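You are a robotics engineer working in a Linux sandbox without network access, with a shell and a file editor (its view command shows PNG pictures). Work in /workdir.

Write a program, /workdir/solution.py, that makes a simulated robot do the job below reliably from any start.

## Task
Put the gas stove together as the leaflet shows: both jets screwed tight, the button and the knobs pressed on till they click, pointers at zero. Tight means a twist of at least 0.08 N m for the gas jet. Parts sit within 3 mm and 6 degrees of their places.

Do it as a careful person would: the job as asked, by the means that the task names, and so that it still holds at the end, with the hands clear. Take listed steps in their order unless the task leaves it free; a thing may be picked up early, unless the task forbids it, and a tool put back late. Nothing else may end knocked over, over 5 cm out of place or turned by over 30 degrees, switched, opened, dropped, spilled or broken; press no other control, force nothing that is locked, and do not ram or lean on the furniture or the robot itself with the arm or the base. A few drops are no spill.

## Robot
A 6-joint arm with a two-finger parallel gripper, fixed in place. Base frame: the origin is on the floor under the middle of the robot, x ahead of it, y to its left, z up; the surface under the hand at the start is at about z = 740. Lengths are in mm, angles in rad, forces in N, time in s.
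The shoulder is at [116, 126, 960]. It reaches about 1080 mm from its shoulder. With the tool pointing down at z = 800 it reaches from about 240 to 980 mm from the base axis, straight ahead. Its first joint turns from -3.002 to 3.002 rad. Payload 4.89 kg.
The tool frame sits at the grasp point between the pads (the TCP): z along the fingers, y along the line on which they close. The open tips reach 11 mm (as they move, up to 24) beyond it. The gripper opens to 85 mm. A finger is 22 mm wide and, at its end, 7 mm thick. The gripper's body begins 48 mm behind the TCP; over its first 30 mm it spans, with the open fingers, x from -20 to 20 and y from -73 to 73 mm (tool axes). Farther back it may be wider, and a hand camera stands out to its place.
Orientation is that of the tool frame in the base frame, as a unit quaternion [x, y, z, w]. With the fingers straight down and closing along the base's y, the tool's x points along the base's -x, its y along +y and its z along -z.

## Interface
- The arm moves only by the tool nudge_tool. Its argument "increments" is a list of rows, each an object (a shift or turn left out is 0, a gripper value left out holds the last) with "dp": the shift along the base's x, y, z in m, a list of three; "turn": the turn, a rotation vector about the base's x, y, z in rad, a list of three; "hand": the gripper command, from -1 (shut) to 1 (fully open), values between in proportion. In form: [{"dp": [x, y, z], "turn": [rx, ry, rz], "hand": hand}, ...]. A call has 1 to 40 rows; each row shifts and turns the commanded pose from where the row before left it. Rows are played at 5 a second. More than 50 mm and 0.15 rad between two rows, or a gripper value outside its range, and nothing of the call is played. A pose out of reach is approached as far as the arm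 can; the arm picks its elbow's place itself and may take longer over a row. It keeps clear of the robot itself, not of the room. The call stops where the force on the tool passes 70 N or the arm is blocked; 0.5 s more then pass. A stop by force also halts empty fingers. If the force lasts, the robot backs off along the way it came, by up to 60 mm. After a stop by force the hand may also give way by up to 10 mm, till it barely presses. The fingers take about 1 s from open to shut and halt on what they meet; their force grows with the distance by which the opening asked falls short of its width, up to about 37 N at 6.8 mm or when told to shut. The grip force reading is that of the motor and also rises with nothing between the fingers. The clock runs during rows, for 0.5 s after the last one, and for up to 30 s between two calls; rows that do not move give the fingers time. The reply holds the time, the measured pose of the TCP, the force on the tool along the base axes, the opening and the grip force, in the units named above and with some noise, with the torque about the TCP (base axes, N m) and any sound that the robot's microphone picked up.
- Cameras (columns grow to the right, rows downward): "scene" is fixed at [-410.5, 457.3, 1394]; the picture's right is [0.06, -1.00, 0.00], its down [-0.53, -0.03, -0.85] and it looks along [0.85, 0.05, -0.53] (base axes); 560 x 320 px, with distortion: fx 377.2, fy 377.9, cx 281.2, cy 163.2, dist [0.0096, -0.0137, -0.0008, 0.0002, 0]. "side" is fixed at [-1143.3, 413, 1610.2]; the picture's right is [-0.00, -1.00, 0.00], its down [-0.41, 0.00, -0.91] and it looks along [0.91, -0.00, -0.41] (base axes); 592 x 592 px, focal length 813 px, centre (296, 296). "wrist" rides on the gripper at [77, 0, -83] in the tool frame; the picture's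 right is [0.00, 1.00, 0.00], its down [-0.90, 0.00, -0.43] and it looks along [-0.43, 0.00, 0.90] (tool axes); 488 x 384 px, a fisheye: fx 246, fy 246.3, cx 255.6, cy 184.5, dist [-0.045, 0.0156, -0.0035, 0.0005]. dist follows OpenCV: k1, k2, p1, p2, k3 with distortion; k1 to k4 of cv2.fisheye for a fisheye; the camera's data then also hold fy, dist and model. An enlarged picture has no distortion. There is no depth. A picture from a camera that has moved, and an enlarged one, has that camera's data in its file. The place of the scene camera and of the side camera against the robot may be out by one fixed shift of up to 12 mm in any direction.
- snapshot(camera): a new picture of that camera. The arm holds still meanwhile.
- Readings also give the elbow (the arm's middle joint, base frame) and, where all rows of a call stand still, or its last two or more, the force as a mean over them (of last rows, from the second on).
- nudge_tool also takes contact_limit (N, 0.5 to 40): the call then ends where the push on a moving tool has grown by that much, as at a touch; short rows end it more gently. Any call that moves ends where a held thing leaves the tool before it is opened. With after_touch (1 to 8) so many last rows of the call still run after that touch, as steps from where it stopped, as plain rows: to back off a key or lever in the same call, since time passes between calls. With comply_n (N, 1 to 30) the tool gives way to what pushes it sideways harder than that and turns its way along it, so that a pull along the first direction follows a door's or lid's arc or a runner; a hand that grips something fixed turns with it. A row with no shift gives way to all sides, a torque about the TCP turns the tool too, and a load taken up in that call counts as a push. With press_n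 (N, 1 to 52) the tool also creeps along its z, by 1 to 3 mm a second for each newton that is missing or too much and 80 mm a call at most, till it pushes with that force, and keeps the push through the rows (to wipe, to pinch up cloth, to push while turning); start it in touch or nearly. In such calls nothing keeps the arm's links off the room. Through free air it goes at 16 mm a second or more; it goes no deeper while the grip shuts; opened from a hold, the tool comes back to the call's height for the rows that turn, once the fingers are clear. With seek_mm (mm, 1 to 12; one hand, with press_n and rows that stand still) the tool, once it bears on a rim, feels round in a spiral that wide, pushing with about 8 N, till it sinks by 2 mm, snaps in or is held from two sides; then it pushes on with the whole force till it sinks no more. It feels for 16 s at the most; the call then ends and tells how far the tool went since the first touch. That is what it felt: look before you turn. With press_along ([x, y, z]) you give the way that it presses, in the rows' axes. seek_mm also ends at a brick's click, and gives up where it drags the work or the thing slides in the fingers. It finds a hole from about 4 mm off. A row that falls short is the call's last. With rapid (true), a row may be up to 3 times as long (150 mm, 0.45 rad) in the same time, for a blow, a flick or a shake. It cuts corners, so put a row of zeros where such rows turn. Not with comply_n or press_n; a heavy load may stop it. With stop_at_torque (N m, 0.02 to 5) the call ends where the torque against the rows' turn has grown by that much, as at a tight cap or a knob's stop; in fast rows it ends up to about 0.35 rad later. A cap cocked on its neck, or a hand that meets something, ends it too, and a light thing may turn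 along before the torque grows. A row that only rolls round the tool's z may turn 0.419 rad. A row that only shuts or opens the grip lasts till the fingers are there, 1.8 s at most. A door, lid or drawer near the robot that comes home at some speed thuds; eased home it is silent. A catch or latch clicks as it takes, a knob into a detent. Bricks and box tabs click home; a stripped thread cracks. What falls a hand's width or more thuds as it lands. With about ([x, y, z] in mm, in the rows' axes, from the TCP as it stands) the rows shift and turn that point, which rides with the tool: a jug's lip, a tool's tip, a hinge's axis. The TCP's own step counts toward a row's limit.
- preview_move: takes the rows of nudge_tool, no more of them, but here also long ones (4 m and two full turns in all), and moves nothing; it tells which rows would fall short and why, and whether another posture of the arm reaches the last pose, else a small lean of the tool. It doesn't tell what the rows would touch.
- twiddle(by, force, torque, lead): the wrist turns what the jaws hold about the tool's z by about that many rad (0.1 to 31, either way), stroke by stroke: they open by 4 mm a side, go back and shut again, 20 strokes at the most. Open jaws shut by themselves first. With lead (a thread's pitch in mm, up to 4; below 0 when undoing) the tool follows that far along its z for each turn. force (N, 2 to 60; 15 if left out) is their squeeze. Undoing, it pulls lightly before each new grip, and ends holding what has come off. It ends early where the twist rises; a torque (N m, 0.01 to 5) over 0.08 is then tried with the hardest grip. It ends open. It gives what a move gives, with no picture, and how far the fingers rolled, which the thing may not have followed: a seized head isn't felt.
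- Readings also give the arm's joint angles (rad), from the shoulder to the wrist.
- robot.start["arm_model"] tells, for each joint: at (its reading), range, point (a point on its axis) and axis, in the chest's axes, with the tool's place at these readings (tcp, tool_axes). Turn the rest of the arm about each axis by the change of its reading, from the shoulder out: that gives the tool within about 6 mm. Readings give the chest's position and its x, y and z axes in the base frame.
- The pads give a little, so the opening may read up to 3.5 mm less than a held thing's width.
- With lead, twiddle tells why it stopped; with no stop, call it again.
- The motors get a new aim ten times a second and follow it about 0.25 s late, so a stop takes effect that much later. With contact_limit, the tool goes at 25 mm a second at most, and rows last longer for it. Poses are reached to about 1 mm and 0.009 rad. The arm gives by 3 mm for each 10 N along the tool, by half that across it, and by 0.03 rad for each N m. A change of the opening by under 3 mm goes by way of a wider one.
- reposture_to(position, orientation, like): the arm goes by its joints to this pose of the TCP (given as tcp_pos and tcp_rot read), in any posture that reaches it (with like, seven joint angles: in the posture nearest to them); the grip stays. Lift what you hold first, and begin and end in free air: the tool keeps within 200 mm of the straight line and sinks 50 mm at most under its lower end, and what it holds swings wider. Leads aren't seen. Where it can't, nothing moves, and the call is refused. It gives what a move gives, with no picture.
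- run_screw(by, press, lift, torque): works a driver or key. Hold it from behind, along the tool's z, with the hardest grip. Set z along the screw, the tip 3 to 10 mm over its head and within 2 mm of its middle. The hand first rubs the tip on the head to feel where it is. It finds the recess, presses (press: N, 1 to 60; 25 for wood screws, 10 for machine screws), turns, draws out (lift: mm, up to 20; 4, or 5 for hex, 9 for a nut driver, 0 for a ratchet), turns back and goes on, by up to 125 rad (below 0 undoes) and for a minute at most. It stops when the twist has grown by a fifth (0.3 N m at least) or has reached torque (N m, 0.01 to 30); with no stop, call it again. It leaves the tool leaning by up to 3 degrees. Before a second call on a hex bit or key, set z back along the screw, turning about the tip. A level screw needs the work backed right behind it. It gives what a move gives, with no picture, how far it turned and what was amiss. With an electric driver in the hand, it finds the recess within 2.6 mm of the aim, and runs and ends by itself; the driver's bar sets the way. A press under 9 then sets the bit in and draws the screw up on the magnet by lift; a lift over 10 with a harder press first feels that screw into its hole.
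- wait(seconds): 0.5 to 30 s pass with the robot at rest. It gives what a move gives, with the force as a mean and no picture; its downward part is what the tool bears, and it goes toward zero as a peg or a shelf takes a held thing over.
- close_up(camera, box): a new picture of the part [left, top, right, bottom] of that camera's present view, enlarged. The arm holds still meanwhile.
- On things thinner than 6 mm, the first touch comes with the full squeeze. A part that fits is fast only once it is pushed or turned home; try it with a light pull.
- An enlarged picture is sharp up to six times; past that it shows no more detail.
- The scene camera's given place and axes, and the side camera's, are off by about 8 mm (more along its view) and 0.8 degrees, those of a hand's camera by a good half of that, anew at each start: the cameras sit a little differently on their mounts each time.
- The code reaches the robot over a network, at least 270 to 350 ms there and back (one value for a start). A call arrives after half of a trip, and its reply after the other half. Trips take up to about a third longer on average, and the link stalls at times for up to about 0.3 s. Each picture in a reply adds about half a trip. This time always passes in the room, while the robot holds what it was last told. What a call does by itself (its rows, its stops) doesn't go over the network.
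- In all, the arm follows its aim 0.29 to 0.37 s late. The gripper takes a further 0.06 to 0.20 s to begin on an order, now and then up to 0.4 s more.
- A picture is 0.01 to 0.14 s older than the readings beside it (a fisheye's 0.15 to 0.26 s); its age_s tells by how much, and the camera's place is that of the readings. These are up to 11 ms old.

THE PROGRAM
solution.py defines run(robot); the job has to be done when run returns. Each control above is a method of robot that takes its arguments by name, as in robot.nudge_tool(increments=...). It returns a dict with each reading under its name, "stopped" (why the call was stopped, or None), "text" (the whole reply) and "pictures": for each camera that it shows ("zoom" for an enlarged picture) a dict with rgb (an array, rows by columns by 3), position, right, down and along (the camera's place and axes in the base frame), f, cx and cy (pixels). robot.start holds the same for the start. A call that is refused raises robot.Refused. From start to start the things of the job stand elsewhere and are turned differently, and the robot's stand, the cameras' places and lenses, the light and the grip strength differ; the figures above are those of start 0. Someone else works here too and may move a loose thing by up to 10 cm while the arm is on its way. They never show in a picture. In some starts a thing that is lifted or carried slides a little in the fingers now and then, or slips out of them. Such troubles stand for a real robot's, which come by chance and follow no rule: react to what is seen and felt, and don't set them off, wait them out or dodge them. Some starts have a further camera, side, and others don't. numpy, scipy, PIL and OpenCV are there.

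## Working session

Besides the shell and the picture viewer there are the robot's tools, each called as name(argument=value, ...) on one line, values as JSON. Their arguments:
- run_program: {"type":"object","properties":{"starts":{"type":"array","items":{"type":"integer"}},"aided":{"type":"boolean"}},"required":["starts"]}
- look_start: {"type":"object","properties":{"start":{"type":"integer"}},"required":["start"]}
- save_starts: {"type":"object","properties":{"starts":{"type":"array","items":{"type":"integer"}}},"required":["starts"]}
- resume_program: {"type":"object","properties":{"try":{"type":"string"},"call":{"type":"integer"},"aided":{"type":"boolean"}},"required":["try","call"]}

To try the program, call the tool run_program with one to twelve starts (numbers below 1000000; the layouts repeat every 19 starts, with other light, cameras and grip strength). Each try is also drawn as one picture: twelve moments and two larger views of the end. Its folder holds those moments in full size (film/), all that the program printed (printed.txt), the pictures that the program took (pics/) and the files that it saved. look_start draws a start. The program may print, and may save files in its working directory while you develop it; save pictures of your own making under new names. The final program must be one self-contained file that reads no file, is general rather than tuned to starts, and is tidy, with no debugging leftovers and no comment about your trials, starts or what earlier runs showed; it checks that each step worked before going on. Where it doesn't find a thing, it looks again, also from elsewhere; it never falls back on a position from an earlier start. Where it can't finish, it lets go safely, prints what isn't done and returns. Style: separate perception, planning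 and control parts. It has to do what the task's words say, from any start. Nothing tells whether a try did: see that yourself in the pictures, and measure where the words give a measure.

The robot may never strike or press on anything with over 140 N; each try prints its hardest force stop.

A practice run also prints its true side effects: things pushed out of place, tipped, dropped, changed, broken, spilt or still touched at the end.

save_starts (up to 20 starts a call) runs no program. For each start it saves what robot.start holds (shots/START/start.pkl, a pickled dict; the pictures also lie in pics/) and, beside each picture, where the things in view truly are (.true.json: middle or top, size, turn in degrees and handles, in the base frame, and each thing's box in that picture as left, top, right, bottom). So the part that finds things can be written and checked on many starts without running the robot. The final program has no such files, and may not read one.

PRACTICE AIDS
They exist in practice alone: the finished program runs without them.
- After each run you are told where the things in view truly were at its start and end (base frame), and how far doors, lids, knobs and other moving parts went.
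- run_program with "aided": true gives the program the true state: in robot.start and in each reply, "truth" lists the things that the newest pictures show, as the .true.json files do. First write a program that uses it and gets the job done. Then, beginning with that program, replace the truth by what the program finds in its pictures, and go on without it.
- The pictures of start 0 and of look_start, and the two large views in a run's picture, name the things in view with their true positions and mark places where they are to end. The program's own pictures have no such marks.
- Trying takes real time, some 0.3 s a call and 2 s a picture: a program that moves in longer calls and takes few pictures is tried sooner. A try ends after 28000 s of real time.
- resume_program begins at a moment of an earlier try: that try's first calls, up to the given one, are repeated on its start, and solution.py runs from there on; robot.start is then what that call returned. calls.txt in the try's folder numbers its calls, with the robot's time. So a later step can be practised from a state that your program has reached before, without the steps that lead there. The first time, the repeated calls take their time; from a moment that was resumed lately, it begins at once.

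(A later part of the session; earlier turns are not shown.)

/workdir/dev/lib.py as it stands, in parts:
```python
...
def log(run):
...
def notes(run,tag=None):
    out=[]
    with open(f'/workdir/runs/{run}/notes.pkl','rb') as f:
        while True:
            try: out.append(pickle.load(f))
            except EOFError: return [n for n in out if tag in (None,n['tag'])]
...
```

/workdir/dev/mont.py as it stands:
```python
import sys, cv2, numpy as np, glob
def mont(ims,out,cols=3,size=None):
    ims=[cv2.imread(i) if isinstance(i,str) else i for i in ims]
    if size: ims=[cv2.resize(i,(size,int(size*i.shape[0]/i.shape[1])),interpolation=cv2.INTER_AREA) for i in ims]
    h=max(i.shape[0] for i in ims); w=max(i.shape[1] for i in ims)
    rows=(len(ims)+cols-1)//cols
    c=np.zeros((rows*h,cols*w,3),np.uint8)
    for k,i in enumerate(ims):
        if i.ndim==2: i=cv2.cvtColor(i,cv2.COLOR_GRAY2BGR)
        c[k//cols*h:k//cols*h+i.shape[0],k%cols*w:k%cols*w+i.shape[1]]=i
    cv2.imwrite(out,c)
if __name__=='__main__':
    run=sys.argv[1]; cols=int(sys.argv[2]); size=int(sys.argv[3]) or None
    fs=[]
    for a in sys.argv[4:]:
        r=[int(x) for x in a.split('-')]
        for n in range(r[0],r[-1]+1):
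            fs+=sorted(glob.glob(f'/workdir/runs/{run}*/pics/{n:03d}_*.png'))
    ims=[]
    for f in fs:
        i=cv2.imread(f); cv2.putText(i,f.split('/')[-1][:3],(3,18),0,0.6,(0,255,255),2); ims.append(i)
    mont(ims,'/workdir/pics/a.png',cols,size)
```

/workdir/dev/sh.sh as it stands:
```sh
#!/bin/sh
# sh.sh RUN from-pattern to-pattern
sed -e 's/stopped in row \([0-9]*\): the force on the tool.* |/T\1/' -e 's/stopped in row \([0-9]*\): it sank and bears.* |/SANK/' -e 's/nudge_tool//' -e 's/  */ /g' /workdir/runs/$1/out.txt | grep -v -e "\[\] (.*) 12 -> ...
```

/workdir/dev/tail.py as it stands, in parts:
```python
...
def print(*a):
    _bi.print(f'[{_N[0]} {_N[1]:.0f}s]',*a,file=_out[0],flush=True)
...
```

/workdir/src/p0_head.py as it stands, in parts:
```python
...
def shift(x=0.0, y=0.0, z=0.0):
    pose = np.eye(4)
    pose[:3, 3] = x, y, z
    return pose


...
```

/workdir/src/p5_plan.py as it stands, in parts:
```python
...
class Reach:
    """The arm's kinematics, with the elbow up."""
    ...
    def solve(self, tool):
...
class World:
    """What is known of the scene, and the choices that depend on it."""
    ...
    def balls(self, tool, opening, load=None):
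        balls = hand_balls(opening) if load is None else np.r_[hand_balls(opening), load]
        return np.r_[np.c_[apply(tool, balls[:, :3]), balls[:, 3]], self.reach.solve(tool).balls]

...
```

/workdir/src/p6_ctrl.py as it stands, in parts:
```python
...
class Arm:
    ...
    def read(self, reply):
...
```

```bash
cd /workdir && cat > dev/calls.py <<'E'
# calls.py RUN a b [name]: readings of calls a..b
exec(open('/workdir/dev/lib.py').read())
L=log(sys.argv[1])
for c in range(int(sys.argv[2]),int(sys.argv[3])+1):
    n,k,r=L[c]
    if 'tcp_pos' not in r: continue
    inc=k.get('increments',[{}]); t=''
    if len(sys.argv)>4 and 'truth' in r:
        ts=[t for t in r['truth'] if sys.argv[4] in t['name']]
        if ts: t=min(ts,key=lambda t:np.linalg.norm(np.array(t['centre'])-r['tcp_pos'])); t=f"{[int(v) for v in t['centre']]} t{t['tilt']}"
    print(c,f"{r['time']:.1f}",len(inc),'h%.2f'%inc[0]['hand'] if 'hand' in inc[0] else '',' '.join(a[:5] for a in k if a not in('increments','press_along')),r['tcp_pos'],r['wrist_force'],'w',r['width'],r['finger_force'],(r['stopped'] or '')[11:45],r.get('heard',''),t)
E
python3 dev/calls.py 016_start5 252 255 "large burner cap"; python3 dev/calls.py 016_start5 295 298 "large burner cap";  python3 dev/calls.py 016_start6 343 346 "lower"; python3 dev/calls.py 016_start4 71 80 dish; dev/sh.sh 016_start7 "mount large flame" "mount small flame" 130 | tail -8; dev/sh.sh 016_start11 "mount button" "" 130 | grep -v standing
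```

```text
252 696.4 1 h-1.00  [423.4, 271.8, 766.3] [-0.3, -0.2, 0.8] w 57.8 27.2   [422, 272, 747] t1
253 698.5 6   [422.2, 270.9, 795.7] [-0.1, 0.9, -1.6] w 57.8 26.3   [421, 270, 777] t0
254 700.8 17   [425.7, 270.6, 903.3] [1.5, -1.0, -0.5] w 0.0 19.7 row 7: the held thing left the too  [421, 274, 747] t0
255 703.1 7   [424.6, 270.9, 953.8] [-0.2, 0.4, 0.0] w 0.0 20.0   [421, 274, 747] t0
295 783.0 4  conta [420.2, 273.6, 765.8] [-0.2, 0.1, 0.8] w 70.5 0.1   [421, 274, 747] t0
296 785.1 1 h-1.00  [420.3, 273.6, 766.0] [0.4, 0.0, 0.4] w 56.3 26.8   [421, 274, 747] t0
297 788.1 6   [420.0, 273.8, 795.0] [0.0, 0.0, 0.2] w 0.3 18.7 row 6: the held thing left the too  [420, 273, 747] t0
298 790.4 7   [418.6, 273.9, 843.3] [0.1, -0.1, -0.8] w 0.3 18.1   [420, 273, 747] t0
343 905.7 6  conta [595.1, -398.1, 851.3] [0.2, 0.2, -1.2] w 17.9 0.0   [595, -398, 793] t0
344 907.4 1 h-1.00  [595.0, -398.0, 851.2] [-0.4, -1.0, -0.4] w 5.9 35.8   [595, -398, 793] t0
345 910.0 6   [596.2, -398.3, 880.3] [1.0, -0.1, -0.1] w 0.1 28.4 row 6: the held thing left the too  [596, -398, 793] t0
346 912.4 7   [596.2, -398.7, 931.1] [-0.5, 0.2, -0.6] w 0.1 28.8   [596, -398, 793] t0
71 178.8 1 h-1.00  [805.3, -67.7, 778.6] [-0.2, -0.7, 0.8] w 5.3 19.7   [792, -118, 749] t0
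72 181.1 6   [804.5, -68.7, 807.4] [0.3, 0.6, -0.8] w 4.7 19.3   [793, -115, 763] t17
73 185.1 14   [801.6, 133.7, 872.5] [-0.4, -0.6, -0.1] w 4.3 19.4   [802, 89, 822] t24
76 189.9 9   [803.6, 142.9, 845.4] [-0.3, 0.3, -0.7] w 4.3 18.8   [803, 82, 815] t2
77 191.6 3   [803.0, 142.4, 845.1] [-0.9, -0.2, -0.2] w 4.3 20.0   [801, 82, 815] t2
78 195.6 18  conta [801.9, 142.9, 827.1] [0.0, -0.4, 3.0] w 0.0 17.8 row 16: the force on the tool chan  [801, 81, 796] t0
79 198.1 7  press compl [801.7, 143.1, 827.0] [-1.1, -0.7, 4.2] w 0.0 18.5   [801, 81, 796] t1
80 215.3 7  press seek_ [798.7, 143.4, 809.4] [-1.8, -0.8, 8.3] w 0.0 18.2   [802, 81, 823] t40
[165 551s] a move ended early: out of reach
[165 551s] SKIPPED large flame crown
[165 551s] == recover 
[166 552s] a move ended early: out of reach
[166 552s] == recover 
[167 554s] a move ended early: out of reach
[167 554s] == recover 
[168 555s] a move ended early: out of reach
[368 968s] == mount button (0.0 -95.0 0.0 y0.0 t0.0)
[375 987s] take -> None w 18.9 tool (527.3 -335.6 797.1 y-0.2 t0.2)
[378 992s] fit_held button (555.7 63.7 860.4 y1.3 t0.1) (-1.4 0.0 29.4 y0.0 t0.1) -> [(-1.6 0.2 29.4 y-0.0 t0.1) 0.72] 
[381 1004s] insert -> None feet [[0.1, -1.2, -1.0]]
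[382 1006s] {'press_n': 12, 'comply_n': 3} z 815.1 F [1.4, 1.1, 9.0] w 18.9 | | 
[383 1008s] {'press_n': 15, 'comply_n': 3} z 815.1 F [-0.7, 1.2, 17.2] w 18.9 | | 
[384 1010s] {'press_n': 22, 'comply_n': 3} z 815.0 F [-0.4, 2.4, 21.8] w 18.9 | | 
[384 1010s] click -> False over -4.2
[388 1015s] fit_held button (555.7 -56.8 859.6 y2.1 t0.3) (-1.6 0.2 29.4 y-0.0 t0.1) -> [(-1.8 0.1 29.4 y-0.0 t0.1) 0.76] 
[392 1026s] {'contact_limit': 3} z 829.0 F [1.0, 0.4, -0.5] w 18.9 | T6 
[393 1028s] {'press_n': 4, 'comply_n': 2} z 823.1 F [2.4, -1.7, -0.1] w 18.9 | | 
[393 1028s] insert -> None feet [[0.2, -0.1, 3.9]]
[394 1030s] {'press_n': 12, 'comply_n': 3} z 819.2 F [2.7, 0.4, 11.9] w 18.9 | | snap
[394 1030s] click -> True over -0.0
[400 1039s] fit_seated button (558.7 64.2 789.8 y-88.5 t0.0) -> [0.40 0.94] 
[400 1039s] == mount knob (-90.0 -95.0 0.0 y0.0 t0.0)
[408 1060s] take -> None w 8.3 tool (618.5 350.8 810.3 y11.0 t0.2)
[411 1065s] fit_held knob (557.0 153.5 871.7 y1.8 t0.5) (0.2 0.0 40.3 y90.0 t0.2) -> [(0.5 0.4 40.3 y90.0 t0.2) 0.59] 
[416 1077s] {'contact_limit': 3} z 841.3 F [-0.5, 1.0, 1.0] w 8.3 | T6 
[417 1079s] {'press_n': 4, 'comply_n': 2} z 841.2 F [-1.7, 0.4, 5.1] w 8.3 | | 
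[417 1079s] insert -> None feet [[0.6, -0.5, 11.1]]
[418 1082s] {'press_n': 12, 'comply_n': 3} z 841.1 F [-2.6, -0.3, 11.8] w 8.3 | | 
[419 1088s] {'press_n': 15, 'seek_mm': 3} z 829.9 F [-0.5, 0.3, 0.5] w 8.3 | SANK snap
[419 1088s] click -> True over -0.2
[424 1095s] fit_seated knob (554.1 157.3 789.8 y-89.4 t0.0) -> [-0.20 0.21] 
[424 1095s] == mount knob (90.0 -95.0 0.0 y0.0 t0.0)
[431 1115s] take -> None w 8.0 tool (583.6 -224.4 809.0 y-10.3 t0.2)
[435 1121s] fit_held knob (558.1 -21.2 872.0 y0.2 t0.1) (0.3 0.0 40.5 y90.0 t0.0) -> [(0.1 0.5 40.5 y90.0 t0.0) 0.57] 
[439 1134s] insert -> None feet [[1.3, 0.1, -3.2]]
[440 1136s] {'press_n': 12, 'comply_n': 3} z 797.7 F [-0.5, -0.2, -0.5] w 8.0 | | 
[441 1138s] {'press_n': 15, 'comply_n': 3} z 780.4 F [-2.6, 1.1, 13.1] w 8.0 | | 
[442 1141s] {'press_n': 22, 'comply_n': 3} z 780.3 F [-2.9, 1.0, 22.6] w 8.0 | | 
[442 1141s] click -> False over -50.0
[445 1144s] fit_held knob (560.3 -134.2 870.6 y1.1 t0.3) (0.1 0.5 40.5 y90.0 t0.0) -> [(0.2 0.5 40.5 y90.0 t0.0) 0.59] 
[449 1157s] {'contact_limit': 3} z 830.5 F [0.8, -2.0, -3.0] w 8.0 | T15 snap
[449 1157s] insert -> None feet [[0.1, -0.4, 0.2]]
[449 1157s] click -> True over 0.2
[453 1162s] fit_seated knob (560.7 -25.7 789.8 y-88.6 t0.0) -> [-1.10 0.82] 
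[453 1162s] == recover 
```

```bash
cd /workdir && python3 dev/calls.py 016_start7 158 170; python3 - <<'E'
exec(open('/workdir/dev/lib.py').read())
L=log('016_start7'); R=Reach(L[0][2])
def pose_of(r):
    p=shift(*r['tcp_pos']); p[:3,:3]=Rotation.from_quat(r['tcp_rot']).as_matrix(); return p
for c in range(158,170):
    r=L[c][2]
    if 'out of reach' in r.get('text',''):
        print(c,r['text'].split('chest axes')[1].split('\n',1)[1][:330] if c<163 else '',r['joint angles'],[round(float(v),2) for v in R.solve(pose_of(r))[:4]],r['elbow'])
print(L[0][2]['arm_model']['range'])
for run,c in (('016_start5',205),('016_start5',408),('016_start6',354),('016_start10',204),('016_start10',205)):
    L=log(run); r=L[c][2]; R=Reach(L[0][2]); rims=notes(run,'take_stock')[0]['rims']; T=pose_of(r)
    w=World(R); w.rims=rims; b=w.balls(T,85); o=rims[2][1]-b[:,:3]@rims[2][0]-b[:,3]
    print(run,c,r['stopped'][10:70],T[:3,3],'overhang hand',o[:-3].min().round(),'wrist',o[-3:].round(),'elbow',(rims[2][1]-np.array(r['elbow'])@rims[2][0]).round(),np.round(rims[2][0],2),round(rims[2][1]))
E
```

```text
158 536.8 25  conta [115.8, 654.5, 834.6] [0.0, 0.6, 0.5] w 30.1 32.5 row 25: the force on the tool chan  
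159 538.4 1 h-0.01  [115.8, 654.5, 834.7] [0.5, 0.3, -1.2] w 41.5 0.0   
160 540.9 7   [116.4, 655.1, 860.6] [-0.8, 1.1, 0.1] w 41.5 0.0   
161 543.3 7 h1.00  [116.7, 655.2, 920.4] [0.0, -0.2, 0.3] w 85.1 0.0   
163 547.8 18 h1.00  [-103.5, 349.4, 922.5] [-0.2, 0.4, 0.0] w 85.1 0.1   
164 549.3 7   [-103.0, 350.4, 925.2] [-0.5, 0.0, -0.7] w 85.1 0.0   
165 550.7 7   [-103.0, 350.4, 925.2] [0.5, -0.6, 0.5] w 85.1 0.1   
166 552.1 7   [-103.0, 350.4, 925.2] [-0.2, 0.8, -0.4] w 85.1 0.0   
167 553.6 7   [-103.0, 350.4, 925.2] [0.8, 0.4, -0.9] w 85.1 0.1   
168 555.0 7   [-103.0, 350.4, 925.2] [0.1, 0.2, 0.6] w 85.1 0.1   
169 560.9 19 h1.00  [268.4, 577.1, 854.0] [0.6, 0.3, 0.3] w 85.1 0.0   
163  [1.649, -0.157, 0.0, 2.311, 2.154, 1.566, -0.136] [485.09, 0.06, 1.65, -0.14] [57.0, -69.2, 1381.6]
164  [1.648, -0.159, 0.0, 2.302, 2.143, 1.564, -0.138] [483.28, 0.06, 1.65, -0.14] [57.1, -68.8, 1382.1]
165  [1.648, -0.159, 0.0, 2.304, 2.143, 1.564, -0.138] [483.28, 0.06, 1.65, -0.14] [57.1, -68.8, 1382.1]
166  [1.648, -0.159, 0.0, 2.304, 2.143, 1.564, -0.138] [483.28, 0.06, 1.65, -0.14] [57.1, -68.8, 1382.1]
167  [1.648, -0.159, 0.0, 2.304, 2.143, 1.564, -0.138] [483.28, 0.06, 1.65, -0.14] [57.1, -68.8, 1382.1]
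168  [1.648, -0.159, 0.0, 2.304, 2.143, 1.564, -0.138] [483.28, 0.06, 1.65, -0.14] [57.1, -68.8, 1382.1]
[[-2.96706, 2.96706], [-1.65806, 1.95477], [0.0, 0.0], [0.03491, 2.86234], [-1.15192, 4.76475], [-2.96706, 2.96706], [-3.05433, 3.05433]]
016_start5 205  row 8: the arm was blocked (forearm on something outside);  [ 627.6 -510.2  959.2] overhang hand 1.0 wrist [98. 54. 11.] elbow 387.0 [-0. -1.  0.] 636
016_start5 408  row 11: the arm was blocked (forearm on something outside); [ 668.3 -461.2  961.2] overhang hand 10.0 wrist [105.  58.  11.] elbow 378.0 [-0. -1.  0.] 636
016_start6 354  row 9: the arm was blocked (forearm on something outside);  [ 592.4 -466.3  962.5] overhang hand 0.0 wrist [97. 55. 12.] elbow 390.0 [ 0.01 -1.    0.  ] 590
016_start10 204  row 9: the force on the tool passed its limit at 70 N (the  [ 350.  -455.9  963.3] overhang hand -14.0 wrist [89. 74. 58.] elbow 459.0 [ 0. -1.  0.] 586
016_start10 205  row 4: the arm was blocked (hand on something outside); the [ 350.3 -453.   968.6] overhang hand -14.0 wrist [89. 73. 58.] elbow 462.0 [ 0. -1.  0.] 586
```

```bash
cd /workdir && wc -l src/*.py && cat src/p0_head.py src/p1_shapes.py src/p2_kit.py
```

```text
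   63 src/p0_head.py
   59 src/p1_shapes.py
   88 src/p2_kit.py
  174 src/p3_view.py
  402 src/p4_find.py
  271 src/p5_plan.py
  131 src/p6_ctrl.py
  373 src/p7_job.py
 1561 total
"""Puts the gas stove together in the order of its leaflet.

Lengths are in mm and angles in rad. A pose is a 4 x 4 matrix in the frame of the arm's readings.
The file has four parts: what is known of the kit, perception, planning and control.
"""
from collections import namedtuple
from dataclasses import dataclass, field
from functools import lru_cache
from itertools import combinations, product

import cv2
import numpy as np
from scipy.optimize import least_squares
from scipy.spatial import cKDTree
from scipy.spatial.transform import Rotation

cv2.setNumThreads(1)

UP = np.array([0.0, 0.0, 1.0])


def turn(x=0.0, y=0.0, z=0.0):
    """The pose that turns by a rotation vector."""
    pose = np.eye(4)
    pose[:3, :3] = Rotation.from_rotvec([x, y, z]).as_matrix()
    return pose


def shift(x=0.0, y=0.0, z=0.0):
    pose = np.eye(4)
    pose[:3, 3] = x, y, z
    return pose


def inverse(pose):
    return np.linalg.inv(pose)


def apply(pose, points):
    return np.asarray(points, float) @ pose[:3, :3].T + pose[:3, 3]


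def rotvec(pose):
    return Rotation.from_matrix(pose[:3, :3]).as_rotvec()


def yaw_of(pose):
    return np.arctan2(pose[1, 0] - pose[0, 1], pose[0, 0] + pose[1, 1])


def tilt_of(pose):
    return np.arccos(np.clip(pose[2, 2], -1, 1))


def wrap(angle):
    return (angle + np.pi) % (2 * np.pi) - np.pi


def unit(vectors):
    return vectors / np.maximum(np.linalg.norm(vectors, axis=-1, keepdims=True), 1e-9)


DOWN = turn(y=np.pi)    # fingers down; the hand's camera then looks ahead along +x


# ======================================================================================
# The kit: shapes of the parts and their places on the stove
# ======================================================================================
# A shape is a table of points on a thing's edges. A row holds the point, the edge's direction,
# the normals of the two faces that meet there, and 1 if it shows only as an outline.

def outward(angles):
    return np.stack([np.cos(angles), np.sin(angles), 0 * angles], -1)


def ring(radius, z, side=0):
    """A level circle, seen from above (side 0), on an outer wall (1) or on an inner wall (-1)."""
    out = outward(np.linspace(0, 2 * np.pi, int(24 + 1.5 * radius), endpoint=False))
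    normal = side * out if side else 0 * out + UP
    return np.c_[radius * out + z * UP, np.cross(UP, out), normal, normal, np.zeros(len(out))]


def line(a, b, normal, other=None, outline=False):
    a, b = np.array(a, float), np.array(b, float)
    length = np.linalg.norm(b - a)
    count = int(max(2, min(length / 2, 8 + length / 8)))
    rest = np.r_[(b - a) / length, normal, normal if other is None else other, outline]
    return np.array([np.r_[a + (k + 0.5) / count * (b - a), rest] for k in range(count)])


def prism(corners, low, high, smooth=False):
    """An upright prism over corners that run anticlockwise; smooth ones show only their outline."""
    corners = np.c_[corners, np.zeros(len(corners))]
    following = np.roll(corners, -1, 0)
    faces = unit(np.cross(following - corners, UP))
    edges = []
    for a, b, face, before in zip(corners, following, faces, np.roll(faces, 1, 0)):
        if high > low:
            edges.append(line(a + low * UP, a + high * UP, face, before, outline=True))
        if not smooth:
            edges.append(line(a + high * UP, b + high * UP, UP))
        if not smooth and high > low:
            edges.append(line(a + low * UP, b + low * UP, face))
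    return np.vstack(edges)


def polygon(radius, count):
    return radius * outward(2 * np.pi * np.arange(count) / count)[:, :2]


def oblong(length, width):
    return np.array([[1, 1], [-1, 1], [-1, -1], [1, -1]]) * [length / 2, width / 2]


def cylinder(radius, low, high):
    return np.vstack([ring(radius, high), ring(radius, low, 1),
                      prism(polygon(radius, 48), low, high, smooth=True)])


def moved(shape, pose):
    turned = [shape[:, k:k + 3] @ pose[:3, :3].T for k in (3, 6, 9)]
    return np.c_[apply(pose, shape[:, :3]), np.hstack(turned), shape[:, 12]]


@dataclass(eq=False)
class Kind:
    """A sort of part. Its frame lies in the middle of its underside as it stands upright."""
    name: str
    shape: np.ndarray
    radius: float
    height: float
    face: tuple             # how it shows from above: height, inner radius, colour
    width: float            # what the fingers shut on
    tips: float             # height of the fingertips in the grip
    seat: float             # height of its underside over the stove's top once it is home
    lead: float             # how much higher it stands if it has missed its place
    floor: float = 3.0      # lowest height for the corner of a leaning finger
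    grips: tuple = tuple((np.pi * k / 12, 0, 0) for k in range(24))     # yaw, shift along, across
    stances: int = 24       # how many yaws will do on the stove
    half_length: float = 0.0

    @property
    def span(self):
        return 2 * (self.radius + self.half_length)


def crown(name, radius):
    shape = np.vstack([cylinder(radius, 12, 24), ring(radius - 5.1, 24), ring(radius - 5.3, 11.6, -1)])
    return Kind(name, shape, radius, 24, (24, radius - 5, "yellow"), 2 * radius, 12.5, 37, 8)


def cap(name, radius):
    shape = cylinder(radius - 0.1, 6.5, 12.3)
    return Kind(name, shape, radius, 14, (12, 0, "dark"), 2 * radius, 6.8, 55, 6)


def bar(name, offsets):
    beam = moved(prism(oblong(17, 6), -62, 62, smooth=True), shift(z=86.5) @ turn(y=np.pi / 2))
    legs = [moved(prism(oblong(12, 6), 28, 76, smooth=True), shift(x)) for x in (-70.7, 70.7)]
    grips = tuple((yaw, along, 0) for yaw in (0, np.pi) for along in offsets)
    return Kind(name, np.vstack([beam, *legs]), 3, 95, None, 6, 81, 0, 17,
                grips=grips, stances=2, half_length=74)


DISH = Kind("drip dish",
            np.vstack([ring(54.9, 19), ring(51.8, 19), ring(43, 3), ring(16.2, 3), ring(54.9, 12, 1)]),
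            55, 19, (18, 51.5, "grey"), 6, 13, 0, 17, floor=13,
            grips=tuple((np.pi * k / 12, 0, side) for k in range(24) for side in (-52.7, 52.7)))
JET = Kind("gas jet",
           np.vstack([prism(polygon(9, 6), 0, 11.8), prism(polygon(5.7, 6), 12, 12), ring(0.8, 16)[::3]]),
           9, 16, (12, 0, "yellow"), 17.5, 3, 17, 7, grips=tuple((np.pi * (k + 0.5) / 6, 0, 0) for k in range(12)))
TUBE = Kind("mixer tube", np.vstack([cylinder(15, 0, 40), ring(12.3, 40), ring(11.3, 39, -1)]),
            15, 40, (40, 11.8, "grey"), 30, 20, 5, 28)
KNOB = Kind("knob", np.vstack([cylinder(15.8, 0, 12.6), prism(oblong(7.4, 30), 25.6, 25.6)]),
            16, 26, (12, 0, "red"), 8, 16, 4, 12, floor=15.5,
            grips=((np.pi / 2, 0, 0), (-np.pi / 2, 0, 0)), stances=1)
BUTTON = Kind("button", cylinder(9.5, 0, 17), 9.5, 19, (18, 0, "yellow"), 19, 5, 4, 12)
LARGE_CROWN, SMALL_CROWN = crown("large flame crown", 29), crown("small flame crown", 22)
LARGE_CAP, SMALL_CAP = cap("large burner cap", 29), cap("small burner cap", 22)
LOWER_BAR, UPPER_BAR = bar("lower pan bar", (0, -20, 20, -40, 40)), bar("upper pan bar", (-20, 20, -40, 40))
BARS = LOWER_BAR, UPPER_BAR
LOOKALIKE = {JET: BUTTON, BUTTON: JET, LOWER_BAR: UPPER_BAR, UPPER_BAR: LOWER_BAR}
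BAR_IN_RACK = 6             # height of a racked bar's feet over the table
BLADE = 8                   # how far a knob's pointer lies from its middle, towards -y

# The stove's frame lies on its top between the burners; the zero marks are towards -y.
STOVE_HEIGHT = 46
STOVE_MIDDLE, STOVE_HALF = shift(y=-22.5), np.array([178, 103.5])
LEFT, RIGHT = shift(-90), shift(90)
SPINDLES = [shift(x, -95) for x in (0, -90, 90)]
SOCKETS = [burner @ turn(z=np.pi * k / 4) @ shift(70.7) for burner in (LEFT, RIGHT) for k in (1, 3, 5, 7)]
STOVE_SHAPE = np.vstack(
    [moved(np.vstack([prism(oblong(18.6, 12.6), 0, 11.9), prism(oblong(13.3, 7.3), 12, 12)]), at)
     for at in SOCKETS]
    + [moved(np.vstack([ring(15.4, 4), ring(10.6, 16.5)]), at) for at in (LEFT, RIGHT)]
    + [moved(ring(6.9, 3.7), at) for at in SPINDLES])

# The leaflet's steps in their order. A knob with no turn in the stove's frame points at zero.
STEPS = [(DISH, LEFT), (DISH, RIGHT), (JET, LEFT), (JET, RIGHT), (TUBE, LEFT), (TUBE, RIGHT),
         (LARGE_CROWN, LEFT), (SMALL_CROWN, RIGHT), (LARGE_CAP, LEFT), (SMALL_CAP, RIGHT),
         (LOWER_BAR, LEFT @ turn(z=np.pi / 4)), (LOWER_BAR, RIGHT @ turn(z=np.pi / 4)),
         (UPPER_BAR, LEFT @ turn(z=-np.pi / 4)), (UPPER_BAR, RIGHT @ turn(z=-np.pi / 4)),
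         (BUTTON, SPINDLES[0]), (KNOB, SPINDLES[1]), (KNOB, SPINDLES[2])]


@dataclass(eq=False)
class Part:
    kind: Kind
    pose: np.ndarray
    sure: bool = False      # told from its lookalike at close range
```

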